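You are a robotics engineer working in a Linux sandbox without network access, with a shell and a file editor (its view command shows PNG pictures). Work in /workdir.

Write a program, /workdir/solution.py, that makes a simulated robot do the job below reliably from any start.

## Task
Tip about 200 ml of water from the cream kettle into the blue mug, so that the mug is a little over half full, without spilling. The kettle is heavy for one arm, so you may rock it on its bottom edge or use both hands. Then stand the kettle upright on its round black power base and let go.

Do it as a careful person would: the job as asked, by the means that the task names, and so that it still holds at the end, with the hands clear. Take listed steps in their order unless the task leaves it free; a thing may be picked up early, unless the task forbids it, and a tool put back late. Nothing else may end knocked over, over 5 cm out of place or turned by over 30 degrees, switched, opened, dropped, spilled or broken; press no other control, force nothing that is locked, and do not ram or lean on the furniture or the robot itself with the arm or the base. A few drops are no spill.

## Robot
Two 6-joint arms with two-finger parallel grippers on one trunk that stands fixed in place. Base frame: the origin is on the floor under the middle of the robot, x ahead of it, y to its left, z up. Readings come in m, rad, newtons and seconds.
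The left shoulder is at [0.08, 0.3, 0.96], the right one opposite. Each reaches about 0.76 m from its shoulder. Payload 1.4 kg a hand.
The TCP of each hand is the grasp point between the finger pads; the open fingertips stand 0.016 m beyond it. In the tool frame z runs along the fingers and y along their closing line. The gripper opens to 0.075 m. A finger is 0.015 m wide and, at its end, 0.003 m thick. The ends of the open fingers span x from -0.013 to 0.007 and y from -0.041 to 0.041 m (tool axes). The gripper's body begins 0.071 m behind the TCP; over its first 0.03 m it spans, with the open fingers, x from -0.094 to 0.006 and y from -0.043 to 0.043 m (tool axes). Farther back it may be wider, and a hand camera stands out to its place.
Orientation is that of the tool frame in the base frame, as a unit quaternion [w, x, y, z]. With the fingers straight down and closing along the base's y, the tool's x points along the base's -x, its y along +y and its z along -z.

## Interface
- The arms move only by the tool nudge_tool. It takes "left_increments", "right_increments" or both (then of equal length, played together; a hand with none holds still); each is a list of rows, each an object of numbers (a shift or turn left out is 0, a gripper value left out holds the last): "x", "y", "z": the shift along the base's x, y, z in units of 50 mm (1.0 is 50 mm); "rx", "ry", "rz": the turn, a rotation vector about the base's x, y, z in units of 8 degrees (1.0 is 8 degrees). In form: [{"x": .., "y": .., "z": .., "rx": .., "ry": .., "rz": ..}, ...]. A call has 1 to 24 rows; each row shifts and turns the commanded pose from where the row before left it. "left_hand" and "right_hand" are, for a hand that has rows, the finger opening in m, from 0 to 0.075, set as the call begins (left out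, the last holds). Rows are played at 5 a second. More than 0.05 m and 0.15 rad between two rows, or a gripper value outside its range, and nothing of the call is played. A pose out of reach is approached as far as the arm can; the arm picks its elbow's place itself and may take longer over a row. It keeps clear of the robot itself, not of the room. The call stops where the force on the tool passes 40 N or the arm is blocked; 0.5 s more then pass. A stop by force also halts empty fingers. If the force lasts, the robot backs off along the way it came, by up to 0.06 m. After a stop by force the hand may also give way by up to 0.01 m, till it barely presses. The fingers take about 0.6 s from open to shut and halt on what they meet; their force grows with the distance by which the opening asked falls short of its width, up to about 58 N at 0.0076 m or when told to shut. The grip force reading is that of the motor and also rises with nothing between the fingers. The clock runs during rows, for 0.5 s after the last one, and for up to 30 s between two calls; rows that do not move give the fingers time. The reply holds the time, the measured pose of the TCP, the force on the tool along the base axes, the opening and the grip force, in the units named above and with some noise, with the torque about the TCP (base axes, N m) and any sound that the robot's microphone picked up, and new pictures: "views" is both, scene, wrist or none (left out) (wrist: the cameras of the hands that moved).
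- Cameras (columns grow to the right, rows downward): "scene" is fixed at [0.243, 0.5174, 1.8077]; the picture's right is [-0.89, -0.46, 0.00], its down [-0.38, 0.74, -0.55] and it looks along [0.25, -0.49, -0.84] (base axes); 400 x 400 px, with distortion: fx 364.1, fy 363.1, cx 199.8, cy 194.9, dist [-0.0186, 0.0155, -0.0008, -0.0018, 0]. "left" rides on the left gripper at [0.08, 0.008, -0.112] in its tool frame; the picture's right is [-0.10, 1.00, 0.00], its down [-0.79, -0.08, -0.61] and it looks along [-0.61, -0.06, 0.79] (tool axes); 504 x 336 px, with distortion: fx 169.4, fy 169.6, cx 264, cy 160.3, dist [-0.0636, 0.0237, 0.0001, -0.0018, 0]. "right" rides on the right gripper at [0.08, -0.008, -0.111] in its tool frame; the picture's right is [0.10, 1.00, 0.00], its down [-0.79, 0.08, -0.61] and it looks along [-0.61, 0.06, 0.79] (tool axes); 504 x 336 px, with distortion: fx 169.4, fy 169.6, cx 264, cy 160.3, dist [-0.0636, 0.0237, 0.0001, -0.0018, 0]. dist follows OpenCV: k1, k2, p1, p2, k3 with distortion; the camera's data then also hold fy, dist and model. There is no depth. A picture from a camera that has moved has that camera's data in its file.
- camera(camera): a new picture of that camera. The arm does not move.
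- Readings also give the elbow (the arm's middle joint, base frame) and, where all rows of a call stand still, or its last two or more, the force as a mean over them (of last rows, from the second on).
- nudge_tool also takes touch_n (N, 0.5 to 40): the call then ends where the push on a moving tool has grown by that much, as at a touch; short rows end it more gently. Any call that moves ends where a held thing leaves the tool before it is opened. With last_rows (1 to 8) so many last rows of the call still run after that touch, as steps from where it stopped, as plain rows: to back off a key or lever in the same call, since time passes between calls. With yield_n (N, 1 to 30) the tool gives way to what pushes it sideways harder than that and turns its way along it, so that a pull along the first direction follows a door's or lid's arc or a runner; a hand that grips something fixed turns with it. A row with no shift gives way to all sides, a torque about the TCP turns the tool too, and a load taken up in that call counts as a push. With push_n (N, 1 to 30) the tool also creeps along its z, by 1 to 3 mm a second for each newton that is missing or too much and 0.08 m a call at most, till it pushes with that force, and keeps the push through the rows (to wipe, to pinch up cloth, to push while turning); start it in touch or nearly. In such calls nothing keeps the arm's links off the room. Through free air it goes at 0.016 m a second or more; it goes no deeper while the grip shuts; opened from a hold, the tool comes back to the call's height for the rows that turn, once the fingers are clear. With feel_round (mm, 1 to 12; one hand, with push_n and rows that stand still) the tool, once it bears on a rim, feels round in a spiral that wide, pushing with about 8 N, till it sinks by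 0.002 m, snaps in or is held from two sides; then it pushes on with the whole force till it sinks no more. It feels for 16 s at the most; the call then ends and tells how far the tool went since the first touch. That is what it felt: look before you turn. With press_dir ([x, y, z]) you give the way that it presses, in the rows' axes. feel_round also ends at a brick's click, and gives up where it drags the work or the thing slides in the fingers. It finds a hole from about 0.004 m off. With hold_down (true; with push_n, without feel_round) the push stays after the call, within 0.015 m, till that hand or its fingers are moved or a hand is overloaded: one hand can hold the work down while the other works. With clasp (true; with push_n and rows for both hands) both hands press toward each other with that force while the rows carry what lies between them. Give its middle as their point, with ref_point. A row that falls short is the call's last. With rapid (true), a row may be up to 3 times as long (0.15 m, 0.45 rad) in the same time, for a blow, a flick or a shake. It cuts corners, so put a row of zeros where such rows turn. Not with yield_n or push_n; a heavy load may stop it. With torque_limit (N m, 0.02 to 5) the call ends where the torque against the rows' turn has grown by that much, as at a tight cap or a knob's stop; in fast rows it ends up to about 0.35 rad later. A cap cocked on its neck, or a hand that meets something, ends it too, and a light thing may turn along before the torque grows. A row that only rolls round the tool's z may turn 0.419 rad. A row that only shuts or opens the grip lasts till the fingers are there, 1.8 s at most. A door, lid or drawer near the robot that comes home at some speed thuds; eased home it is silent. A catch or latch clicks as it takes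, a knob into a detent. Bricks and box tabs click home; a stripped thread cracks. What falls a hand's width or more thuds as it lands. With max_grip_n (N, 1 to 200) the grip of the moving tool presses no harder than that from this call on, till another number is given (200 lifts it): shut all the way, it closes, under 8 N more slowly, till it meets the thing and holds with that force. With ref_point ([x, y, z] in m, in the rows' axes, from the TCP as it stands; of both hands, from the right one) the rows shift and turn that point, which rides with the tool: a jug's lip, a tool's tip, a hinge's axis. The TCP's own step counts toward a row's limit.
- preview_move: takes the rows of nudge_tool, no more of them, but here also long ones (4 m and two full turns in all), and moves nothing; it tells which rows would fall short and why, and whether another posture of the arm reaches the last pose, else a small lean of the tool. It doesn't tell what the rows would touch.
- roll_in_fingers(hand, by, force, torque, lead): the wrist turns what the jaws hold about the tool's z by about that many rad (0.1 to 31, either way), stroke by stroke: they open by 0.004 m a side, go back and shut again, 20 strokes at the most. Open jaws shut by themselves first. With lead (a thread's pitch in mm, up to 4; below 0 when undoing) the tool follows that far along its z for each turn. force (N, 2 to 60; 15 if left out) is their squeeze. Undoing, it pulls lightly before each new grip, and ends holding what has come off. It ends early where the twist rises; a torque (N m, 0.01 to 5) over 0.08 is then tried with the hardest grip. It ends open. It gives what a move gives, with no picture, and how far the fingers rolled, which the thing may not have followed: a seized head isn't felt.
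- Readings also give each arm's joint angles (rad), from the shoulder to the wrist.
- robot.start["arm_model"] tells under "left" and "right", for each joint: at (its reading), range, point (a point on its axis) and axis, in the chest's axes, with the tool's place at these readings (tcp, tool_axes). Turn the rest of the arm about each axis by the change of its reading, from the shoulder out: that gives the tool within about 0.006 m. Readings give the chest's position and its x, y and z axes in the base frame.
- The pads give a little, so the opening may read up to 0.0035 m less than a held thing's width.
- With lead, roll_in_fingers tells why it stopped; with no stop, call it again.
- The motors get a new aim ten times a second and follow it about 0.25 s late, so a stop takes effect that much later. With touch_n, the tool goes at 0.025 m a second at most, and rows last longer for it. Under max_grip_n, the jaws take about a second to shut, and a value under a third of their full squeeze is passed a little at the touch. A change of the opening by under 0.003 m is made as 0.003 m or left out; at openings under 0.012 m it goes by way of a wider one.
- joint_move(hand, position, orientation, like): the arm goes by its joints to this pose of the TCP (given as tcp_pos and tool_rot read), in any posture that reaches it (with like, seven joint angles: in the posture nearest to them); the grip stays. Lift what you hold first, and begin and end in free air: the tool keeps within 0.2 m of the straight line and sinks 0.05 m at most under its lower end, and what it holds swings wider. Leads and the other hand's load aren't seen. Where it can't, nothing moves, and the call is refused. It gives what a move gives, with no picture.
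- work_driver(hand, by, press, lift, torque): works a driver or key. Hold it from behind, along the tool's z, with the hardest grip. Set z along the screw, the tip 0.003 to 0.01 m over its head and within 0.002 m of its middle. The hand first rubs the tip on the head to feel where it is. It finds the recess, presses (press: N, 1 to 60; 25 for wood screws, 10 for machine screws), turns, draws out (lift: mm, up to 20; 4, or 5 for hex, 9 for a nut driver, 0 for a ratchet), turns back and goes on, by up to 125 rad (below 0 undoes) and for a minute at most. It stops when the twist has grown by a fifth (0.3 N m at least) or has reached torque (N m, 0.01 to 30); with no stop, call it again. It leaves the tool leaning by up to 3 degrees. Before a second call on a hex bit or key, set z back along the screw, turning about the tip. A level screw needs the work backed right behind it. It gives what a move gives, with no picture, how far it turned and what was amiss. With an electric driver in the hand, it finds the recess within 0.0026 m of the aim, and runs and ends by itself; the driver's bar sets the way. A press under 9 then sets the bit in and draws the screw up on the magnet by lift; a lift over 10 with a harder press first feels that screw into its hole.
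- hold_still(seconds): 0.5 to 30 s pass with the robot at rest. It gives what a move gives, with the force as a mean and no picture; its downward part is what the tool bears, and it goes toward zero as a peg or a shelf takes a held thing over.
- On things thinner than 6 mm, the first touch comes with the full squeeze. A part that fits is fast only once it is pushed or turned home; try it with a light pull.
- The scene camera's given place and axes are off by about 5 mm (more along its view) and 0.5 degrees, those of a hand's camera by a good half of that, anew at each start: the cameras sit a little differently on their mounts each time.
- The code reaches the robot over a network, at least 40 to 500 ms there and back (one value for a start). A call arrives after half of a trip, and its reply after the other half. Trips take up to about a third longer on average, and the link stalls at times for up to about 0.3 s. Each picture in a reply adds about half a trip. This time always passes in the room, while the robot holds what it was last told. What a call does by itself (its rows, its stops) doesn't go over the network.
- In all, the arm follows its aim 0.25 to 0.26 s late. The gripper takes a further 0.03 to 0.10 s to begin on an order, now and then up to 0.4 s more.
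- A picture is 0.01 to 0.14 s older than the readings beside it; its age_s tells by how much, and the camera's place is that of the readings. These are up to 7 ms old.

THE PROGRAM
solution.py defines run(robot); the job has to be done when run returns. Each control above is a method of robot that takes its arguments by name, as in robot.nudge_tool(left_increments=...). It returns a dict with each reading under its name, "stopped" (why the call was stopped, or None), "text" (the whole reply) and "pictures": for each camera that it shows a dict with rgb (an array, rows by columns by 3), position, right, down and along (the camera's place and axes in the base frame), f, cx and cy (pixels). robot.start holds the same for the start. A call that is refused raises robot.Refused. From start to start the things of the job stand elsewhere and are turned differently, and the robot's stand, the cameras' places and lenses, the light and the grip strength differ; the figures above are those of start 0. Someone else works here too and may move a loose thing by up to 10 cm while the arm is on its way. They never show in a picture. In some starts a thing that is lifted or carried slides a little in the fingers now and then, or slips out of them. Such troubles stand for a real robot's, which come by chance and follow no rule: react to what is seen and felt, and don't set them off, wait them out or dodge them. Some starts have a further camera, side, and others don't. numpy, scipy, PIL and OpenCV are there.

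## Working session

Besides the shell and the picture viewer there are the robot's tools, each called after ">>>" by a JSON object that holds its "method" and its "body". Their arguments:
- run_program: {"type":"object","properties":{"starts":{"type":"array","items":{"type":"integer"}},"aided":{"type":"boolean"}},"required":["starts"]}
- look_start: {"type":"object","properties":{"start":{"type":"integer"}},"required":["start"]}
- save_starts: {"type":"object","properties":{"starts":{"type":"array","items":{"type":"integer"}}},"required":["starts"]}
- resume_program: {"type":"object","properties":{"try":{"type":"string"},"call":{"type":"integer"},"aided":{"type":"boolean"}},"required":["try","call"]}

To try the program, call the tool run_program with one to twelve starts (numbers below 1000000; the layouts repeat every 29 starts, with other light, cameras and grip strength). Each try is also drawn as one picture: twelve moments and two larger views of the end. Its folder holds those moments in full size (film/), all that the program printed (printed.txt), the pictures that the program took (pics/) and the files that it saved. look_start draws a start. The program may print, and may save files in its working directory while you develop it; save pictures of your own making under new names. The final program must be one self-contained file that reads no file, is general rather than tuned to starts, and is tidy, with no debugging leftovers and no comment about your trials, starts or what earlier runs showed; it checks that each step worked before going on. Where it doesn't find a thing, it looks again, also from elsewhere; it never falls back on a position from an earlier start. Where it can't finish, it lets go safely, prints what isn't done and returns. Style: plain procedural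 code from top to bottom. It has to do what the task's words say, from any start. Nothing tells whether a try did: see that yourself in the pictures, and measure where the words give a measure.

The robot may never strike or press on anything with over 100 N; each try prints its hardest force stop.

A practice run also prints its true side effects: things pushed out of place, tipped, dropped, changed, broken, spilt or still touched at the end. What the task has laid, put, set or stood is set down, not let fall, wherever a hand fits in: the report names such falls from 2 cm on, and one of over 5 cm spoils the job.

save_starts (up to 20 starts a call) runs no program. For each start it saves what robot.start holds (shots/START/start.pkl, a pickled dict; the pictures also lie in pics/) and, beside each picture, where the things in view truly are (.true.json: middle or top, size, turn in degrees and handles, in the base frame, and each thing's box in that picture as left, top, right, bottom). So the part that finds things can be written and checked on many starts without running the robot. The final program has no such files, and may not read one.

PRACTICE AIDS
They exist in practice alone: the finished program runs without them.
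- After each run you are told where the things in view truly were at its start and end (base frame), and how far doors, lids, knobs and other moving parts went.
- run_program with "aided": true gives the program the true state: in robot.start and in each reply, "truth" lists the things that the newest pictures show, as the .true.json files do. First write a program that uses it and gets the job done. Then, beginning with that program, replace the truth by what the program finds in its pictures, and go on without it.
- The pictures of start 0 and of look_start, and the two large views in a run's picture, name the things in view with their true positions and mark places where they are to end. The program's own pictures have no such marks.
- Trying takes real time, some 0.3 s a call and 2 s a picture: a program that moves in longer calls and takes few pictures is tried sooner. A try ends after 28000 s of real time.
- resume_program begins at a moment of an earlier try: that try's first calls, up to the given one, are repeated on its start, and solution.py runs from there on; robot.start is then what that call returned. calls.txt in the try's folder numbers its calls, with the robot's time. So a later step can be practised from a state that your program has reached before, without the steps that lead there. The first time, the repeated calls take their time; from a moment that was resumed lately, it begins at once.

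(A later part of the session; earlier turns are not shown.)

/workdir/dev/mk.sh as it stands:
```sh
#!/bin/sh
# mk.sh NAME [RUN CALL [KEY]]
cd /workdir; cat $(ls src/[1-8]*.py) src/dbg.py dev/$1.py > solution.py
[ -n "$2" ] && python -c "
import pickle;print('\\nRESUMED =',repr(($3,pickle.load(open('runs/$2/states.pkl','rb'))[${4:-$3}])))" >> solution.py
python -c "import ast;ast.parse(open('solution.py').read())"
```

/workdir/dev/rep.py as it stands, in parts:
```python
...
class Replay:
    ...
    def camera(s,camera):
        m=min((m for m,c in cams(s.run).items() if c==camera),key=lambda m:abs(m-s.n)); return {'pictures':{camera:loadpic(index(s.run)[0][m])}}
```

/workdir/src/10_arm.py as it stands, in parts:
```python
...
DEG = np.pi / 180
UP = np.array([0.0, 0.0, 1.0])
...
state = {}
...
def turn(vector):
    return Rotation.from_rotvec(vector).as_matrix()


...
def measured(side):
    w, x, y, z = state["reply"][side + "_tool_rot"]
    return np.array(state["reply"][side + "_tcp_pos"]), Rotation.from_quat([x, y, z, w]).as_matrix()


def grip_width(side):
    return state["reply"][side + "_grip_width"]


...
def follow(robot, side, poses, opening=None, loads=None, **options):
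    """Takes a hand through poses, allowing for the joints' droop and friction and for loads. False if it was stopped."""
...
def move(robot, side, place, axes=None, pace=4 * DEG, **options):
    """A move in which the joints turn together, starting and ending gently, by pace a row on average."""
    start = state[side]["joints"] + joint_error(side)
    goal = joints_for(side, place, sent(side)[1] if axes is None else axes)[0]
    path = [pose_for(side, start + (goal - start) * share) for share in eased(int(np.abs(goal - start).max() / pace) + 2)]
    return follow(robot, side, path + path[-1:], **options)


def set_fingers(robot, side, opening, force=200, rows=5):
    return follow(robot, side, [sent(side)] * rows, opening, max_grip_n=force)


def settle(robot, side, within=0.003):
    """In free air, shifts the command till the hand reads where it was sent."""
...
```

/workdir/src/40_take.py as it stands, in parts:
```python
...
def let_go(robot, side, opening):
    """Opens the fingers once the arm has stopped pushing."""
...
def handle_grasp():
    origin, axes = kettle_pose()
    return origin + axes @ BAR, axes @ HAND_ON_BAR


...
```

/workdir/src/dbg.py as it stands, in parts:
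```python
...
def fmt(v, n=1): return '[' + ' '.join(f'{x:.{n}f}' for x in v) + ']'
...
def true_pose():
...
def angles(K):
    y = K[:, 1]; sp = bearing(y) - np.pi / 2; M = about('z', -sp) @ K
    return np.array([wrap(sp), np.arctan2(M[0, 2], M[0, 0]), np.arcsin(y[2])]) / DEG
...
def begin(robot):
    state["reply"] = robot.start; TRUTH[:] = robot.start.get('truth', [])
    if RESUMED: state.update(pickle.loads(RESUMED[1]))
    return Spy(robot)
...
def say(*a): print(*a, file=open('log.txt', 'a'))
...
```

View /workdir/view/a.png

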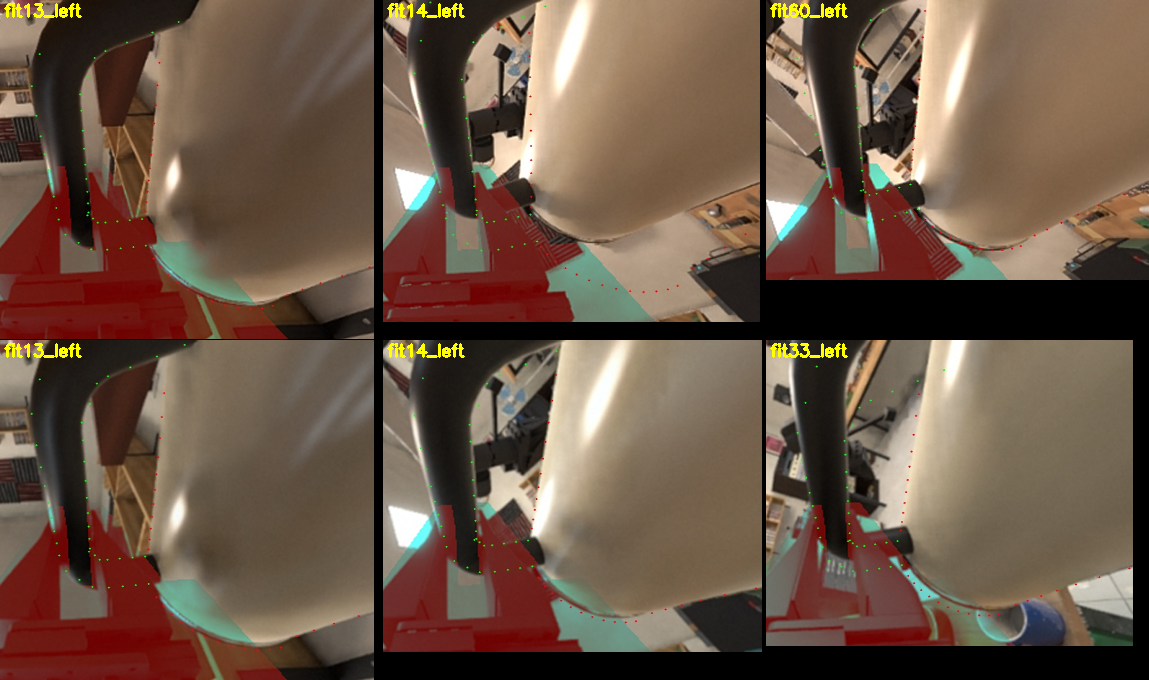

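```bash
cd /workdir && sed -n 76,87p runs/060_start2/calls.txt | tr '\n' ';'; cat > dev/e42.py <<'E'
def run(robot):
    robot = begin(robot); side='left'
    def show(tag):
        r=state['reply']; tp=true_pose(); A=measured(side)[1]
        say(tag,f"w{grip_width(side)*1000:.1f} g{r[side+'_gripper_force']:.0f} Mtool{fmt(np.array(r[side+'_moment'])@A,2)} pitch{np.arcsin(-A[2,2])/DEG:.1f} true{fmt(angles(tp[1]))}",(r['stopped'] or '')[:50])
    P,A=handle_grasp()
    for depth,up in ((-7,0),(0,0),(4,0),(8,0),(14,0),(0,8),(0,16),(0,-8),(8,-8)):
        place=P+A[:,2]*depth/1000+UP*up/1000
        move(robot,side,place,A,2*DEG); settle(robot,side,0.002)
        set_fingers(robot,side,0.0,rows=6); show(f'depth {depth} up {up}')
        if (depth,up) in ((-7,0),(0,0),(8,0),(0,16)): robot.camera(camera='left')
        if up<=0 and depth in (-7,0,8):
            for a in (7,14):
                follow(robot,side,[(place,turn(A[:,1]*a*DEG)@A)]*3); show(f'   pitch {a}')
            follow(robot,side,[(place,A)]*3); show('   back')
        let_go(robot,side,0.05)
E
sh dev/mk.sh e42 060_start2 85
```

```text
76 168.8 s nudge_tool;77 168.9 s camera;78 169.7 s camera;79 173.6 s nudge_tool;80 173.8 s camera;81 174.8 s camera;82 179.8 s nudge_tool;83 181.9 s nudge_tool;84 182.0 s camera;85 185.4 s nudge_tool;86 187.5 s nudge_tool;87 187.6 s camera;
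```

>>> {"method": "resume_program", "body": {"try": "060_start2", "call": 85, "aided": true}}

```text
start 2: the program ran to its end; ended at 287 s after 71 calls; force stops 0; side effects: none; picture: runs/063_start2/film.png
truly, at the start (base frame, m): kettle middle [0.794, 0.068, 0.974], turned -45.0 degrees; mug middle [0.451, -0.103, 0.907], turned 45.0 degrees; kettle base middle [0.772, 0.091, 0.871], turned -45.0 degrees; ukulele middle [0.779, -0.41, 0.894], turned -137.0 degrees; cleaning sponge middle [0.587, -0.007, 0.875]; plug middle [0.511, 0.61, 0.886], turned -45.0 degrees; tap head middle [0.585, 0.514, 1.009], turned to 0.0 degrees (shut 0.0, open 85.0); ukulele a string middle [0.757, -0.412, 0.929], slid to -0.0 (shut 0.0, open 0.003); ukulele e string middle [0.765, -0.404, 0.929], slid to -0.0 (shut 0.0, open 0.003); ukulele c string middle [0.774, -0.397, 0.929], slid to -0.0 (shut 0.0, open 0.003); ukulele g string middle [0.782, -0.389, 0.929], slid to -0.0 (shut 0.0, open 0.003); picks drawer middle [0.748, -0.242, 0.66], slid to 0.0 (shut 0.0, open 0.35); bench tuner middle [0.82, -0.24, 0.87], turned -45.0 degrees; kettle switch middle [0.743, -0.017, 0.898], turned to 0.0 degrees (shut 0.0, open 14.0)
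truly, at the end (base frame, m): kettle middle [0.752, 0.059, 0.974], turned -140.0 degrees; mug middle [0.451, -0.103, 0.907], turned 45.0 degrees; kettle base middle [0.777, 0.084, 0.871], turned -44.0 degrees; kettle lid middle [0.774, 0.076, 1.075], turned to -0.0 degrees (shut 0.0, open 82.0); kettle switch middle [0.672, 0.117, 0.898], turned to 0.0 degrees (shut 0.0, open 14.0); cleaning sponge middle [0.587, -0.007, 0.875]; metronome run knob middle [0.829, -0.161, 0.896], turned to 0.0 degrees (shut 0.0, open 90.0); metronome rod middle [0.863, -0.169, 0.99], turned to -0.0 degrees (shut -30.0, open 30.0); metronome middle [0.889, -0.143, 0.965], turned -45.0 degrees; metronome tempo knob middle [0.871, -0.204, 0.896], turned to 135.0 degrees (shut 0.0, open 270.0); bench tuner middle [0.82, -0.24, 0.87], turned -45.0 degrees; mug middle [0.997, 0.078, 0.907], turned 15.0 degrees; ukulele middle [0.779, -0.41, 0.894], turned -137.0 degrees; bench tuner power key middle [0.856, -0.27, 0.882], slid to -0.0 (shut 0.0, open 0.002); ukulele g string middle [0.782, -0.389, 0.929], slid to -0.0 (shut 0.0, open 0.003); ukulele c string middle [0.774, -0.397, 0.929], slid to -0.0 (shut 0.0, open 0.003)
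truly, parts that move: tap head turns from 0 (shut) to 85 (open) degrees: 0 at the start, 0 to 0 on the way, 0 at the end; ukulele a string slides from 0 (shut) to 3 (open) mm: -0 at the start, -0 to -0 on the way, -0 at the end; ukulele e string slides from 0 (shut) to 3 (open) mm: -0 at the start, -0 to -0 on the way, -0 at the end; ukulele c string slides from 0 (shut) to 3 (open) mm: -0 at the start, -0 to -0 on the way, -0 at the end; ukulele g string slides from 0 (shut) to 3 (open) mm: -0 at the start, -0 to -0 on the way, -0 at the end; picks drawer slides from 0 (shut) to 350 (open) mm: 0 at the start, 0 to 0 on the way, 0 at the end; kettle switch turns from 0 (shut) to 14 (open) degrees: 0 at the start, 0 to 0 on the way, 0 at the end; room light switch rocker turns from -7 (shut) to 7 (open) degrees: 7 at the start, 7 to 7 on the way, 7 at the end
```

```bash
cd /workdir; cat runs/063*/log.txt | cut -c1-200
```

```text
depth -7 up 0 w22.7 g54 Mtool[-0.09 -0.28 0.04] pitch-9.8 true[41.2 0.0 0.1] 
   pitch 7 w22.7 g54 Mtool[-0.23 -0.37 -0.06] pitch-2.7 true[41.9 0.1 0.3] 
   pitch 14 w23.0 g54 Mtool[0.06 -0.45 -0.05] pitch4.4 true[41.6 0.2 0.2] 
   back w22.7 g53 Mtool[0.17 0.39 -0.08] pitch-8.9 true[42.0 -0.1 0.1] 
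depth 0 up 0 w22.7 g54 Mtool[-0.03 0.10 -0.12] pitch-10.1 true[41.7 0.0 0.1] 
   pitch 7 w22.7 g54 Mtool[-0.15 -0.61 -0.19] pitch-4.0 true[41.8 -0.1 0.5] 
   pitch 14 w22.7 g54 Mtool[-0.03 -0.82 -0.14] pitch3.3 true[39.0 -0.4 2.8] 
   back w22.7 g54 Mtool[0.13 0.35 -0.07] pitch-9.4 true[39.5 -0.0 -0.1] 
depth 4 up 0 w22.1 g54 Mtool[-0.10 -0.03 -0.09] pitch-9.7 true[39.6 0.0 0.0] 
depth 8 up 0 w23.0 g54 Mtool[-0.18 -0.12 -0.18] pitch-9.3 true[39.9 0.0 0.1] 
   pitch 7 w21.9 g54 Mtool[-0.08 -0.75 -0.18] pitch-3.6 true[39.6 -0.3 1.6] 
   pitch 14 w22.1 g54 Mtool[-0.02 -0.80 -0.15] pitch4.0 true[37.6 -0.1 3.6] 
   back w21.9 g54 Mtool[0.08 0.45 -0.10] pitch-8.6 true[37.9 -0.1 0.0] 
depth 14 up 0 w24.3 g54 Mtool[-0.13 -0.03 -0.24] pitch-9.7 true[39.1 0.1 0.2] 
depth 0 up 8 w23.0 g54 Mtool[-0.08 -0.30 0.05] pitch-9.1 true[39.1 0.1 0.2] 
depth 0 up 16 w26.2 g55 Mtool[-0.18 0.01 -0.30] pitch-8.8 true[40.0 -0.0 0.1] 
depth 0 up -8 w23.0 g54 Mtool[-0.08 0.16 -0.06] pitch-9.9 true[39.8 0.1 -0.1] 
   pitch 7 w23.0 g54 Mtool[0.01 -0.41 -0.13] pitch-3.5 true[40.4 0.0 0.1] 
   pitch 14 w23.0 g54 Mtool[0.09 -0.34 -0.09] pitch3.7 true[40.5 -0.1 0.2] 
   back w23.0 g54 Mtool[0.12 0.44 -0.03] pitch-8.8 true[40.3 -0.0 0.0] 
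depth 8 up -8 w22.1 g55 Mtool[-0.10 -0.06 0.00] pitch-10.0 true[40.4 0.0 0.1] 
   pitch 7 w22.1 g54 Mtool[-0.27 -0.42 -0.07] pitch-3.9 true[40.9 0.0 0.1] 
   pitch 14 w21.9 g54 Mtool[-0.01 -0.75 -0.14] pitch3.6 true[39.9 0.1 0.3] 
   back w22.1 g54 Mtool[0.22 0.38 -0.09] pitch-8.7 true[39.9 -0.1 -0.1] 
```

```bash
cd /workdir && wc -l src/*.py && cat src/10_arm.py | cut -c1-200
```

```text
  209 src/10_arm.py
  406 src/20_see.py
  141 src/30_plan.py
  198 src/40_take.py
  148 src/50_carry.py
  149 src/60_pour.py
   49 src/70_run.py
   91 src/dbg.py
 1391 total
import cv2
import numpy as np
from scipy.ndimage import median_filter
from scipy.optimize import differential_evolution
from scipy.spatial.transform import Rotation

DEG = np.pi / 180
UP = np.array([0.0, 0.0, 1.0])

# The arms: joints are base turn, shoulder, elbow, wrist pitch, wrist yaw and roll.
SHOULDER = {"left": np.array([0.06, 0.3, 0.96]), "right": np.array([0.06, -0.3, 0.96])}
UPPER_ARM, FOREARM, WRIST_LINK, ELBOW_BEND = 0.264, 0.25234, 0.074, 0.24008
WRIST_TO_TCP = np.array([0.044, 0.0, 0.1663])
LEVEL_HAND = np.array([[0, 0, 1.0], [0, 1, 0], [-1, 0, 0]])
JOINT_LOW = np.array([-140, -85, 19, -86, -86, -116]) * DEG
JOINT_HIGH = np.array([140, 116, 170, 86, 86, 116]) * DEG
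STIFFNESS = np.array([80, 80, 80, 10.5, 10.5, 10.5])
FRICTION = np.array([0.2, 0.7, 0.6, 0.45, 0.35, 0.35]) * DEG
DROOP = np.array([0.0, 0.3, -0.2, -0.5, 0.0, 0.0]) * DEG

# Each camera's error has twelve numbers: in the joints of its arm, then a turn and a shift on its mount.
CAMERAS = {"left": np.arange(12), "right": 12 + np.arange(12), "scene": 24 + np.arange(12), "side": 36 + np.arange(12)}
HAND_DOUBT = np.r_[np.array([1.2, 1.8, 1.8, 3, 2.7, 3, 0.3, 0.3, 0.3]) * DEG, 0.0017, 0.0017, 0.0035]
FIXED_DOUBT = np.r_[np.zeros(6), np.full(3, 0.5 * DEG), 0.005, 0.005, 0.01]
JOINT_PLAY = 0.25 * DEG

# The newest reply, the cameras' errors and the doubt in them, what each arm was told, and what is known of the things.
state = {}


def unit(angle):
    return np.array([np.cos(angle), np.sin(angle), 0.0])


def bearing(vector):
    return np.arctan2(vector[1], vector[0])


def wrap(angle):
    return (angle + np.pi) % (2 * np.pi) - np.pi


def flat(vector):
    return np.hypot(vector[0], vector[1])


def turn(vector):
    return Rotation.from_rotvec(vector).as_matrix()


def turn_of(matrix):
    return Rotation.from_matrix(matrix).as_rotvec()


def about(axis, angle):
    c, s = np.cos(angle), np.sin(angle)
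    if axis == "x":
        return np.array([[1, 0, 0], [0, c, -s], [0, s, c]])
    if axis == "y":
        return np.array([[c, 0, s], [0, 1, 0], [-s, 0, c]])
    return np.array([[c, -s, 0], [s, c, 0], [0, 0, 1]])


def hand(heading, pitch, roll=0.0):
    """Tool axes for fingers that point along heading and down by pitch; unrolled, the camera is underneath."""
    return about("z", heading) @ about("y", pitch) @ about("x", roll) @ LEVEL_HAND


def joints_for(side, place, axes):
    """Joint angles for a tool pose, and the reach in m that is to spare there."""
    wrist = place - axes @ WRIST_TO_TCP - SHOULDER[side]
    swing = bearing(wrist)
    local = about("z", -swing) @ axes @ LEVEL_HAND.T
    yaw = np.arcsin(np.clip(local[1, 0], -1, 1))
    pitch = np.arctan2(-local[2, 0], local[0, 0])
    rest = (about("y", pitch) @ about("z", yaw)).T @ local
    out = flat(wrist) - 0.02 - WRIST_LINK * np.cos(pitch)
    up = wrist[2] + WRIST_LINK * np.sin(pitch)
    span = np.hypot(out, up)
    reached = min(span, UPPER_ARM + FOREARM - 0.0012)
    bend = np.arccos(max((reached**2 - UPPER_ARM**2 - FOREARM**2) / (2 * UPPER_ARM * FOREARM), -1))
    shoulder = np.arctan2(out, up) - np.arctan2(FOREARM * np.sin(bend), UPPER_ARM + FOREARM * np.cos(bend))
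    elbow = bend + ELBOW_BEND
    angles = [swing, shoulder, elbow, pitch + np.pi / 2 - shoulder - elbow, yaw, np.arctan2(rest[2, 1], rest[1, 1])]
    return np.array(angles), UPPER_ARM + FOREARM - span


def arm_points(side, joints):
    """Shoulder, elbow, forearm's end, wrist and TCP for these joint angles, and the tool axes."""
    swing, shoulder, elbow, wrist_pitch, yaw, roll = joints
    fore, pitch = shoulder + elbow - ELBOW_BEND, shoulder + elbow + wrist_pitch - np.pi / 2
    links = [[0.02, 0, 0], [UPPER_ARM * np.sin(shoulder), 0, UPPER_ARM * np.cos(shoulder)],
             [FOREARM * np.sin(fore), 0, FOREARM * np.cos(fore)],
             [WRIST_LINK * np.cos(pitch), 0, -WRIST_LINK * np.sin(pitch)]]
    points = np.cumsum(links, axis=0) @ about("z", swing).T + SHOULDER[side]
    axes = about("z", swing) @ about("y", pitch) @ about("z", yaw) @ about("x", roll) @ LEVEL_HAND
    return np.vstack([points, points[-1] + axes @ WRIST_TO_TCP]), axes


def pose_for(side, joints):
    points, axes = arm_points(side, joints)
    return points[-1], axes


def joint_error(side):
    return state["errors"][CAMERAS[side][:6]]


def joints_to(side, place, axes):
    """As joints_for, but as the joints will read: allows for the error last seen in their readings."""
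    joints, spare = joints_for(side, place, axes)
    return joints - joint_error(side), spare


def spare_reach(side, place, axes):
    """Reach to spare at a pose; below zero it is too far, or beyond a joint's range."""
    joints, spare = joints_to(side, place, axes)
    beyond = np.delete(np.maximum(JOINT_LOW - joints, joints - JOINT_HIGH), 2).max()
    return min(spare, -0.3 * beyond)


def give(side, joints, load):
    """How far each joint has to be told beyond its angle for the TCP to exert a load (force, then torque)."""
    place, axes = pose_for(side, joints)
    nearby = [pose_for(side, joints + 1e-5 * step) for step in np.eye(6)]
    levers = np.array([np.r_[p - place, turn_of(a @ axes.T)] for p, a in nearby]) / 1e-5
    return levers @ load / STIFFNESS


def measured(side):
    w, x, y, z = state["reply"][side + "_tool_rot"]
    return np.array(state["reply"][side + "_tcp_pos"]), Rotation.from_quat([x, y, z, w]).as_matrix()


def grip_width(side):
    return state["reply"][side + "_grip_width"]


def read_joints(side):
    return joints_for(side, *measured(side))[0]


def actual(side):
    return pose_for(side, read_joints(side) + joint_error(side))


def sent(side):
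    return pose_for(side, state[side]["joints"] + joint_error(side))


def restart_from_here(side, told=None):
    """Takes the arm to be meant where it is. Unless its command is known, it hangs free and a little short of it."""
    arm, joints = state[side], read_joints(side)
    arm.update(joints=joints, told=told or pose_for(side, joints + DROOP + FRICTION * arm["way"]))


def eased(count):
    return (1 - np.cos(np.pi * np.arange(1, count + 1) / count)) / 2


def follow(robot, side, poses, opening=None, loads=None, **options):
    """Takes a hand through poses, allowing for the joints' droop and friction and for loads. False if it was stopped."""
    arm, rows = state[side], []
    for index, (place, axes) in enumerate(poses):
        joints = joints_to(side, place, axes)[0]
        arm["way"] = np.clip(arm["way"] + (joints - arm["joints"]) / (0.4 * DEG), -1, 1)
        arm["joints"] = joints
        aim = joints + DROOP + FRICTION * arm["way"]
        if loads is not None:
            extra = give(side, joints, loads[index])
            aim = aim + extra + 0.1 * np.abs(extra) * arm["way"]
        (start, start_axes), (goal, goal_axes) = arm["told"], pose_for(side, np.clip(aim, JOINT_LOW, JOINT_HIGH))
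        shift, spin = goal - start, turn_of(goal_axes @ start_axes.T)
        count = int(max(np.linalg.norm(shift) / 0.048, np.linalg.norm(spin) / 0.145)) + 1
        rows += [dict(zip(("x", "y", "z", "rx", "ry", "rz"), (np.r_[shift / 0.05, spin / (8 * DEG)] / count).tolist()))] * count
        arm["told"] = goal, goal_axes
    if opening is not None:
        options[side + "_hand"] = opening
    for first in range(0, len(rows), 24):
        state["reply"] = robot.nudge_tool(**{side + "_increments": rows[first:first + 24]}, **options)
        if state["reply"]["stopped"]:
            print(f"The {side} arm was stopped: {state['reply']['stopped'][:90]}")
            restart_from_here(side, told=measured(side))
            return False
    return True


def move(robot, side, place, axes=None, pace=4 * DEG, **options):
    """A move in which the joints turn together, starting and ending gently, by pace a row on average."""
    start = state[side]["joints"] + joint_error(side)
    goal = joints_for(side, place, sent(side)[1] if axes is None else axes)[0]
    path = [pose_for(side, start + (goal - start) * share) for share in eased(int(np.abs(goal - start).max() / pace) + 2)]
    return follow(robot, side, path + path[-1:], **options)


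def set_fingers(robot, side, opening, force=200, rows=5):
    return follow(robot, side, [sent(side)] * rows, opening, max_grip_n=force)


def settle(robot, side, within=0.003):
    """In free air, shifts the command till the hand reads where it was sent."""
    for _ in range(3):
        (place, axes), (goal, goal_axes), (told, told_axes) = actual(side), sent(side), state[side]["told"]
        if np.linalg.norm(place - goal) < within:
            break
        state[side]["told"] = told + 0.7 * (place - goal), turn(0.5 * turn_of(axes @ goal_axes.T)) @ told_axes
        if not follow(robot, side, [sent(side)] * 3):
            return False
    return True
```

```bash
cd /workdir && cat src/20_see.py | cut -c1-200
```

```text
# The things. A kettle's axes stand on the middle of its foot, x toward the spout; a mug's x is its handle.
BENCH, FOOT, MUG_HEIGHT = 0.86, 0.876, 0.095
HANDLE = [(-0.066, 0, 0.1783), (-0.1052, 0, 0.1783), (-0.1219, 0, 0.1598), (-0.1268, 0, 0.0692), (-0.1165, 0, 0.0467), (-0.08, 0, 0.0355)]
BEAK = [(0.0574, -0.0236, 0.196), (0.079, 0, 0.196), (0.0574, 0.0236, 0.196)]
LID, LID_FRONT = [(0.059, 0.1963), (0.0582, 0.2), (0.045, 0.2034), (0.025, 0.2057)], 0.045
LID_KNOB, BRIM = [(0.008, 0.2164), (0.0113, 0.219), (0.0113, 0.2236), (0.0085, 0.2255)], (0.0625, 0.193)
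FINGER = [[(0.005, 0.0033, 0.015), (0.005, 0.0072, -0.008), (0.005, 0.0162, -0.03), (0.005, 0.0236, -0.048)],
          [(-0.0088, 0, 0.013), (-0.0198, 0, 0), (-0.0319, 0, -0.02), (-0.0463, 0, -0.04)]]

# Kinds of edges: the thing's side of it is darker, bluer, just different or less blue.
DARK, BLUE, ANY, WARM = 0, 1, 2, 3


def kettle_radius(z):
    return 0.0815 - 0.1122 * z


def ring(radius, z, count):
    angles = np.linspace(-np.pi, np.pi, count, endpoint=False)
    return np.c_[radius * np.cos(angles), radius * np.sin(angles), np.full(count, z)]


def edge(points, inside, kind, keep=True, closed=False):
    """Rows of an outline: a point, its tangent, the way to the thing's own side, and the kind of edge."""
    along = np.roll(points, -1, 0) - np.roll(points, 1, 0) if closed else np.gradient(points, axis=0)
    inward = inside - points
    along, inward = (v / np.linalg.norm(v, axis=1, keepdims=True) for v in (along, inward))
    return np.c_[points, along, inward, np.broadcast_to(kind, len(points)), np.broadcast_to(keep, len(points))]


def path_through(corners, count):
    """Evenly spaced points on a path through corners."""
    path = np.array(corners)
    lengths = np.r_[0, np.cumsum(np.linalg.norm(np.diff(path, axis=0), axis=1))]
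    return np.stack([np.interp(np.linspace(0, lengths[-1], count), lengths, c) for c in path.T], 1)


def tube_edges(path, radius, eye, kind):
    aside = np.cross(np.gradient(path, axis=0), eye - path)
    aside *= radius / np.linalg.norm(aside, axis=1, keepdims=True)
    return [edge(path + sign * aside, path, kind) for sign in (-1, 1)]


def cone_edges(low, high, eye, kind, count):
    """The two sides of a cone's silhouette, between rings given as (radius, z)."""
    slope = (high[0] - low[0]) / (high[1] - low[1])
    half = np.arccos(np.clip((low[0] + slope * (eye[2] - low[1])) / flat(eye), -1, 1))
    radii, heights = np.linspace(low, high, count).T
    axis = heights[:, None] * UP
    return [edge(axis + radii[:, None] * unit(bearing(eye) + sign * half), axis, kind, 0 < half < np.pi) for sign in (-1, 1)]


def facing(points, eye):
    """How squarely the wall of a round body faces eye at these points."""
    return (points * (eye - points))[:, :2].sum(1) / flat(points.T) / np.linalg.norm(eye - points, axis=1)


def drop_hidden(rows, eye, radius_at, top):
    """Unmarks the rows that lie behind a round body."""
    sight = eye - rows[:, :3]
    sight /= np.linalg.norm(sight, axis=1, keepdims=True)
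    probe = rows[:, None, :3] + sight[:, None] * np.linspace(0.004, 0.24, 40)[:, None]
    z = probe[..., 2]
    within = (z > 0) & (z < top) & (np.hypot(probe[..., 0], probe[..., 1]) < radius_at(z) - 0.0015)
    rows[within.any(1), 10] = 0
    return rows


def hull_edge(points, eye, kind, count):
    """The silhouette of the convex body that has these points."""
    sight = points.mean(0) - eye
    across = unit(bearing(sight) + np.pi / 2)
    seen = (points - eye) @ np.c_[across, np.cross(sight, across)] / ((points - eye) @ sight)[:, None]
    corners = points[cv2.convexHull(seen.astype(np.float32), returnPoints=False).ravel()]
    return edge(path_through(np.vstack([corners, corners[0]]), count + 1)[1:], points.mean(0), kind, closed=True)


def kettle_outline(eye):
    """The lid, its knob, the beak, the dark foot, the water gauge, the sides and the handle, as seen from eye."""
    band, brim = ring(kettle_radius(0.016), 0.016, 64), ring(*BRIM, 48)
    heights = np.r_[np.linspace(0.034, 0.1374, 12), 0.1374, np.linspace(0.1374, 0.034, 12), 0.034]
    angles = 77.8 * DEG + np.r_[np.full(12, -0.0125), 0, np.full(12, 0.0125), 0] / kettle_radius(heights)
    gauge = np.c_[kettle_radius(heights) * np.cos(angles), kettle_radius(heights) * np.sin(angles), heights]
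    lid = hull_edge(np.minimum(np.vstack([ring(*circle, 48) for circle in LID]), [LID_FRONT, 1, 1]), eye, DARK, 56)
    knob = hull_edge(np.vstack([ring(*circle, 24) for circle in LID_KNOB]) + [0.013, 0, 0], eye, DARK, 16)
    behind = knob[:, :3] + (knob[:, :3] - eye) * (knob[:, 2:3] - 0.2) / np.maximum(eye[2] - knob[:, 2:3], 1e-3)
    knob[:, 10] = flat(behind.T) > 0.064
    lid[:, 10] = eye[2] > 0.17
    body = np.vstack([lid, knob, edge(path_through(BEAK, 10), 0.196 * UP, ANY, eye[2] > 0.17),
                      edge(brim, brim - UP, ANY, (facing(brim, eye) > 0.1) & (eye[2] < 0.17), closed=True),
                      edge(band, band - UP, DARK, facing(band, eye) > 0.25, closed=True),
                      edge(gauge, gauge.mean(0), DARK, facing(gauge, eye) > 0.25, closed=True),
                      *cone_edges((kettle_radius(0.03), 0.03), (kettle_radius(0.18), 0.18), eye, ANY, 14)])
    sight = (eye - body[:, :3]) / np.linalg.norm(eye - body[:, :3], axis=1, keepdims=True)
    offset = path_through(HANDLE, 40)[None] - body[:, None, :3]
    ahead = (offset * sight[:, None]).sum(2)
    body[((ahead > 0) & ((offset**2).sum(2) - ahead**2 < 0.015**2)).any(1), 10] = 0
    return drop_hidden(np.vstack([body, *tube_edges(path_through(HANDLE, 22), 0.0108, eye, DARK)]), eye, kettle_radius, 0.195)


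def base_outline(eye):
    low, high = ring(0.0894, BENCH - FOOT, 48), ring(0.0894, 0.004, 48)
    front = facing(low, eye) > 0
    return np.vstack([edge(low, 0 * UP, DARK, front, closed=True), edge(high, 0 * UP, DARK, ~front, closed=True)])


def covered_base_outline(eye):
    return drop_hidden(base_outline(eye), eye, lambda z: kettle_radius(z) + 0.008, 0.2)


def mug_outline(eye):
    rim, foot = ring(0.0393, MUG_HEIGHT, 36), ring(0.037, 0.002, 36)
    bow = np.linspace(-1.3, 1.3, 12)
    handle = np.c_[0.039 + 0.0318 * np.cos(bow), 0 * bow, 0.053 + 0.0318 * np.sin(bow)]
    rows = np.vstack([edge(rim, MUG_HEIGHT * UP, np.where(facing(rim, eye) > 0.15, WARM, ANY), closed=True),
                      edge(foot, 0.01 * UP, BLUE, facing(foot, eye) > 0, closed=True),
                      *cone_edges((0.037, 0.012), (0.0393, 0.085), eye, BLUE, 8), *tube_edges(handle, 0.006, eye, ANY)])
    return drop_hidden(rows, eye, lambda z: 0.038, 0.094)


def finger_outline(half):
    """Both fingers, so far from the middle, as their hand's camera sees them."""
    sides = [(path_through(corners, 20) + [0, half, 0]) * [1, sign, 1] for corners in FINGER for sign in (-1, 1)]
    return np.vstack([edge(points, points.mean(0) + UP, ANY) for points in sides])


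def project(picture, points):
    """Pixels of points in the base frame."""
    offset = points - picture["position"]
    depth = np.maximum(offset @ picture["along"], 0.01)
    x, y = (np.clip(offset @ picture[way] / depth, -2, 2) for way in ("right", "down"))
    k1, k2, p1, p2, k3 = picture.get("dist", np.zeros(5))
    r2 = x * x + y * y
    grow = 1 + r2 * (k1 + r2 * (k2 + r2 * k3))
    u = x * grow + 2 * p1 * x * y + p2 * (r2 + 2 * x * x)
    v = y * grow + 2 * p2 * x * y + p1 * (r2 + 2 * y * y)
    return np.stack([picture["f"] * u + picture["cx"], picture.get("fy", picture["f"]) * v + picture["cy"]], -1)


def robot_mask(picture, camera, sides):
    """The pixels that these arms and hands may cover."""
    mask = np.zeros(picture["rgb"].shape[:2], np.uint8)
    for side in sides:
        place, axes = measured(side)
        half = grip_width(side) / 2
        parts = [[(x, sign * y, z) for z, xs, ys in ((0.018, (-0.013, 0.007), (half, half + 0.004)),
                                                     (-0.062, (-0.09, 0.007), (half, half + 0.028))) for x in xs for y in ys] for sign in (-1, 1)]
        parts.append([(x, y, z) for x in (-0.094, 0.008) for y in (-0.05, 0.05) for z in (-0.055, -0.14)])
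        for part in parts:
            corners = project(picture, place + np.array(part) @ axes.T)
            cv2.fillConvexPoly(mask, cv2.convexHull(corners.astype(np.int32)), 1)
        if side != camera:
            points = arm_points(side, joints_for(side, place, axes)[0])[0]
            for point in np.vstack([np.linspace(a, b, 8) for a, b in zip(points[:3], points[1:4])]):
                depth = (point - picture["position"]) @ picture["along"]
                if depth > 0.08:
                    cv2.circle(mask, project(picture, point).astype(int).tolist(), int(0.05 * picture["f"] / depth), 1, -1)
    return cv2.dilate(mask, np.ones((7, 7), np.uint8))


def prepare(picture, camera, sides=SHOULDER):
    """Adds layers to a picture: brightness and warmth of colour against the light nearby, and 1 where the robot isn't in the way."""
    picture = {key: np.array(value, float) if key in ("position", "right", "down", "along") else value
               for key, value in picture.items()}
    rgb = cv2.GaussianBlur(picture["rgb"].astype(np.float32), (0, 0), 0.7)
    light = cv2.GaussianBlur(rgb.mean(2), (0, 0), 12) + 30
    shade, warmth = rgb.mean(2) / light, (rgb[..., 0] - rgb[..., 2]) / light
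    picture["layers"] = np.dstack([shade, warmth, 1 - robot_mask(picture, camera, sides)]).astype(np.float32)
    picture["camera"], picture["joints"] = camera, read_joints(camera) if camera in SHOULDER else None
    return picture


def sample(layers, pixels):
    """The layers at pixels of any shape; 0 beyond the picture."""
    grid = pixels.reshape(-1, pixels.shape[-2], 2).astype(np.float32)
    values = [cv2.remap(layers, part[..., 0], part[..., 1], cv2.INTER_LINEAR) for part in np.array_split(grid, len(grid) // 30000 + 1)]
    return np.concatenate(values).reshape(*pixels.shape[:-1], -1)


def edge_strength(layers, pixels, normals, kinds, gap=1.0):
    """How well the picture shows edges of these kinds at pixels (..., n, 2), and whether they can be seen."""
    inner, outer = sample(layers, pixels + gap * normals), sample(layers, pixels - gap * normals)
    darker, bluer = np.moveaxis(outer - inner, -1, 0)[:2]
    strength = np.choose(kinds.astype(int), [darker, bluer, np.hypot(darker, 1.5 * bluer), -bluer])
    seen = np.minimum(inner[..., 2], outer[..., 2]) > 0.99
    return np.maximum(strength, 0) * seen, seen


def true_camera(picture, errors):
    """The picture with its camera where it truly is."""
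    camera, error = picture["camera"], errors[CAMERAS[picture["camera"]]]
    axes = np.c_[picture["right"], picture["down"], picture["along"]]
    position, axes = picture["position"] + axes @ error[9:], axes @ turn(error[6:9])
    if picture["joints"] is not None:
        (read, read_tool), (place, tool) = (pose_for(camera, picture["joints"] + extra) for extra in (0, error[:6]))
        position, axes = place + tool @ read_tool.T @ (position - read), tool @ read_tool.T @ axes
    return {**picture, "position": position, "right": axes[:, 0], "down": axes[:, 1], "along": axes[:, 2]}


def outline_in(picture, model, values):
    """A model's visible outline: its pixels, normals and kinds, and a function for how the pixels move with each value.

    The values are the cameras' errors followed by those of the model."""
    eye = true_camera(picture, values)["position"]
    parts = [outline((eye - origin) @ axes) for outline, origin, axes in model(values[48:])]
    parts = [rows[rows[:, 10] > 0] for rows in parts]

    def pixels(values, nudge=None):
        points = [origin + (rows[:, :3] + (0 if nudge is None else 0.001 * rows[:, nudge:nudge + 3])) @ axes.T
                  for rows, (_, origin, axes) in zip(parts, model(values[48:]))]
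        return project(true_camera(picture, values), np.vstack(points))

    def slopes():
        result = np.zeros((*here.shape, len(values)))
        for column in np.r_[CAMERAS[picture["camera"]], 48:len(values)]:
            result[..., column] = (pixels(values + 1e-4 * (np.arange(len(values)) == column)) - here) / 1e-4
        return result

    here = pixels(values)
    along, inward = pixels(values, 3) - here, pixels(values, 6) - here
    normals = along[:, ::-1] * [1, -1] / (np.linalg.norm(along, axis=1, keepdims=True) + 1e-9)
    normals *= np.sign((normals * inward).sum(1, keepdims=True))
    return here, normals, np.vstack(parts)[:, 9], slopes


def nearest_edges(picture, model, values, reach):
    """For each point of the outline: how far off the picture's edge is, the trust in that, whether it is in sight, and its slopes."""
    here, normals, kinds, slopes = outline_in(picture, model, values)
    offsets = np.arange(-reach, reach + 0.1, 0.25)
    strength, seen = edge_strength(picture["layers"], here + offsets[:, None, None] * normals, normals, kinds)
    best = np.argmax(strength * np.exp(-(offsets[:, None] / (2.4 * reach)) ** 2), 0)
    miss, height = offsets[best], strength[best, np.arange(len(best))]
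    trust = np.clip((height - 0.03) / 0.12, 0, 1) * seen.all(0) * (np.abs(miss) < reach)
    return miss, trust, seen.all(0), (slopes() * normals[..., None]).sum(1)


def refine(pictures, model, values, prior, doubt, reaches=(6, 4, 3, 2, 2)):
    """Pulls a model onto the edges in pictures, against a prior and the doubt (covariance) in it.

    Gives the values, the doubt that is left and, for each picture, the share of its edges found and the share in sight."""
    for reach in reaches:
        views = [nearest_edges(picture, model, values, reach) for picture in pictures]
        miss, trust, _, slopes = (np.concatenate(part) for part in zip(*views))
        step = np.zeros(len(values))
        for _ in range(4):
            weight = trust / (1 + ((miss - slopes @ step) / (0.3 * reach)) ** 2) / 2.0**2
            left = np.linalg.solve(np.eye(len(values)) + doubt @ slopes.T @ (weight[:, None] * slopes), doubt)
            step = prior - values + left @ slopes.T @ (weight * (miss - slopes @ (prior - values)))
        values = values + step
    found = [(trust * np.exp(-0.5 * (miss - slopes @ step) ** 2)).sum() / max(seen.sum(), 1) for miss, trust, seen, slopes in views]
    return values, (left + left.T) / 2, np.array(found), np.array([view[2].mean() for view in views])


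def best_shift(picture, model, values, span, step=2.0):
    """The shift in pixels, up to span, at which the outline fits the picture best, and how well it does there."""
    here, normals, kinds, _ = outline_in(picture, model, values)
    steps = np.arange(-span, span + 0.1, step)
    shifts = np.stack(np.meshgrid(steps, steps), -1).reshape(-1, 1, 2)
    strength, seen = edge_strength(picture["layers"], here + shifts, normals, kinds, 0.5 + step)
    scores = (np.minimum(strength, 0.3) - 0.1 * seen).sum(1)
    return shifts[np.argmax(scores), 0], scores.max()


def shifted(picture, model, values, doubt, shift):
    """The likeliest values that move the outline by shift pixels, and the doubt that is left."""
    slopes = outline_in(picture, model, values)[3]().mean(0)
    gain = doubt @ slopes.T @ np.linalg.inv(slopes @ doubt @ slopes.T + 0.25 * np.eye(2))
    return values + gain @ shift, doubt - gain @ slopes @ doubt


def kettle_axes(spout, tilt=0.0, lean=0.0):
    return about("z", spout) @ about("x", lean) @ about("y", tilt)


def standing_kettle(values):
    """Values: the kettle's x, y and spout bearing, and the base's offset from it."""
    x, y, spout, base_x, base_y = values
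    return [(kettle_outline, np.array([x, y, FOOT]), about("z", spout)),
            (covered_base_outline, np.array([x + base_x, y + base_y, FOOT]), np.eye(3))]


def resting_kettle(values):
    """Values: x and y of the middle of the kettle's foot, its spout bearing, tilt and lean, and the base's x and y."""
    axes = kettle_axes(*values[2:5])
    return [(kettle_outline, np.r_[values[:2], FOOT + kettle_radius(0) * flat(axes[:, 2])], axes),
            (covered_base_outline, np.r_[values[5:], FOOT], np.eye(3))]


def bare_base(values):
    return [(base_outline, np.r_[values[:2], FOOT], np.eye(3))]


def standing_mug(values):
    """Values: the mug's x, y and handle bearing."""
    return [(mug_outline, np.array([values[0], values[1], BENCH]), about("z", values[2]))]


def patch(picture, places, radii, heights, angles):
    """Brightness and warmth on rings round each of many places; angles count from the camera's side. Neutral where hidden."""
    picture = true_camera(picture, state["errors"])
    toward = np.arctan2(*(picture["position"][:2] - places).T[::-1])[:, None, None] + np.array(angles)
    radii, heights = np.array(radii)[:, None], np.array(heights)[:, None]
    points = np.stack(np.broadcast_arrays(places[:, :1, None] + radii * np.cos(toward), places[:, 1:, None] + radii * np.sin(toward), heights), -1)
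    values = sample(picture["layers"], project(picture, points))
    return np.where(values[..., 2] > 0.99, values[..., 0], 0.7), values[..., 1] * (values[..., 2] > 0.99)


def kettle_likeness(picture, places):
    """A light body between a dark lid and a dark foot."""
    heights, front = np.array([0.04, 0.1, 0.16]), np.linspace(-1, 1, 5)
    body = patch(picture, places, kettle_radius(heights), FOOT + heights, front)[0]
    lid = patch(picture, places, [0.02, 0.045], [FOOT + 0.2] * 2, np.arange(6) * np.pi / 3)[0]
    foot = patch(picture, places, [0.083, 0.089], [FOOT + 0.006, FOOT - 0.005], front)[0]
    return body.mean((1, 2)) - np.maximum(lid.mean((1, 2)), foot.mean((1, 2)))


def base_likeness(picture, places):
    """A dark disc on a lighter bench."""
    around = np.arange(16) * np.pi / 8
    inside = patch(picture, places, [0.05, 0.078], [FOOT] * 2, around)[0]
    return patch(picture, places, [0.105], [BENCH], around)[0].mean((1, 2)) - inside.mean((1, 2))


def mug_likeness(picture, places):
    """A round rim with a blue side under it or a blue handle beside it."""
    around, rim = np.arange(24) * np.pi / 12, BENCH + MUG_HEIGHT
    side = patch(picture, places, [0.038] * 2, [BENCH + 0.03, BENCH + 0.07], np.linspace(-1, 1, 5))[1]
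    handle = patch(picture, places, [0.052, 0.066], [rim - 0.013, rim - 0.02], around)[1]
    blue = np.clip(np.maximum(-side.mean((1, 2)), -handle.mean(1).min(1)) / 0.12, 0, 1)
    shade, warmth = patch(picture, places[blue > 0.1], [0.036, 0.043], [rim] * 2, around)
    blue[blue <= 0.1] = 0
    blue[blue > 0] *= np.minimum(np.hypot(shade[:, 0] - shade[:, 1], 1.5 * (warmth[:, 0] - warmth[:, 1])) / 0.3, 1).mean(1)
    return blue


def search(picture, model, likeness, extra=(), near=None):
    """Looks for a thing all over the bench, or within 0.14 m of a place. Gives its values, or None."""
    places = np.stack(np.meshgrid(np.arange(0.2, 1.05, 0.004), np.arange(-0.7, 0.7, 0.004)), -1).reshape(-1, 2)
    if near is not None:
        places = places[np.linalg.norm(places - near[:2], axis=1) < 0.14]
    scores = likeness(picture, places)
    spread = np.r_[np.zeros(48), 0.02, 0.02, 0.3, extra]
    best, top = (0, None), scores.max()
    for _ in range(5):
        place, like = places[np.argmax(scores)], scores.max()
        if like <= max(0.6 * top, 0.2):
            break
        scores[np.linalg.norm(places - place, axis=1) < 0.03] = 0
        trials = [np.r_[state["errors"], place, angle, np.zeros(len(extra))] for angle in np.arange(-180, 180, 6) * DEG]
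        fits = [best_shift(picture, model, values, 4, 1.0) for values in trials]
        for index in np.argsort([-score for _, score in fits])[:3]:
            values = shifted(picture, model, trials[index], np.diag(spread**2 * (np.arange(len(spread)) < 50)), fits[index][0])[0]
            values, _, (found,), (in_sight,) = refine([picture], model, values, values, np.diag(spread**2), (3, 2, 2, 2))
            merit = best_shift(picture, model, values, 0, 1.0)[1]
            if found > 0.55 and in_sight > 0.55 and merit > best[0]:
                best = (merit, values[48:])
    return best[1]


def look(robot, camera, sides=SHOULDER):
    return prepare(robot.camera(camera=camera)["pictures"][camera], camera, sides)


def fit(pictures, model, guess, spread, span=16, tries=4, learn=True):
    """Fits a model in pictures, starting from several guesses, and learns their cameras' errors.

    Gives the model's values, or None if the last picture doesn't show it. Others that don't are left out."""
    prior, random, best = np.r_[state["errors"], guess], np.random.default_rng(0), None
    doubt = np.diag(np.r_[np.zeros(48), spread] ** 2)
    doubt[:48, :48] = state["doubt"] * learn
    for picture in pictures:
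        if learn and picture["joints"] is not None:
            doubt[CAMERAS[picture["camera"]][:6], CAMERAS[picture["camera"]][:6]] += JOINT_PLAY**2
    for trial in range(tries):
        loose = trial % 2
        values, rest = random.multivariate_normal(prior, 0.3 * (trial > 1) * doubt, check_valid="ignore"), doubt
        for picture in pictures:
            values, rest = shifted(picture, model, values, rest, best_shift(picture, model, values, span)[0])
        values, rest, found, in_sight = refine(pictures, model, values, prior, doubt * 4**loose, (14, 14, 9) * loose + (6, 4, 3, 2, 2))
        if best is None or found @ in_sight > best[2] @ best[3] + 0.02:
            best = values, rest, found, in_sight
        if best[2].min() > 0.75:
            break
    values, rest, found, in_sight = best
    DEBUG_FIT(pictures, model, values, prior, found, in_sight)
    shown = np.minimum(found / 0.45, in_sight / 0.25)
    if shown[:-1].min(initial=1) < 1:
        worst = np.argmin(shown[:-1])
        return fit(pictures[:worst] + pictures[worst + 1:], model, guess, spread, span, tries, learn)
    if shown[-1] < 1:
        return None
    if learn:
        state["errors"], state["doubt"] = values[:48], rest[:48, :48]
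    return values[48:]


def see_fingers(robot, side):
    """Learns from the fingers' place in its picture how a hand's camera sits on its mount."""
    picture = {**look(robot, side, ()), "joints": None}

    def fingers(_):
        return [(lambda eye: finger_outline(grip_width(side) / 2), *measured(side))]

    fit([picture], fingers, np.zeros(0), np.zeros(0), 8)
```

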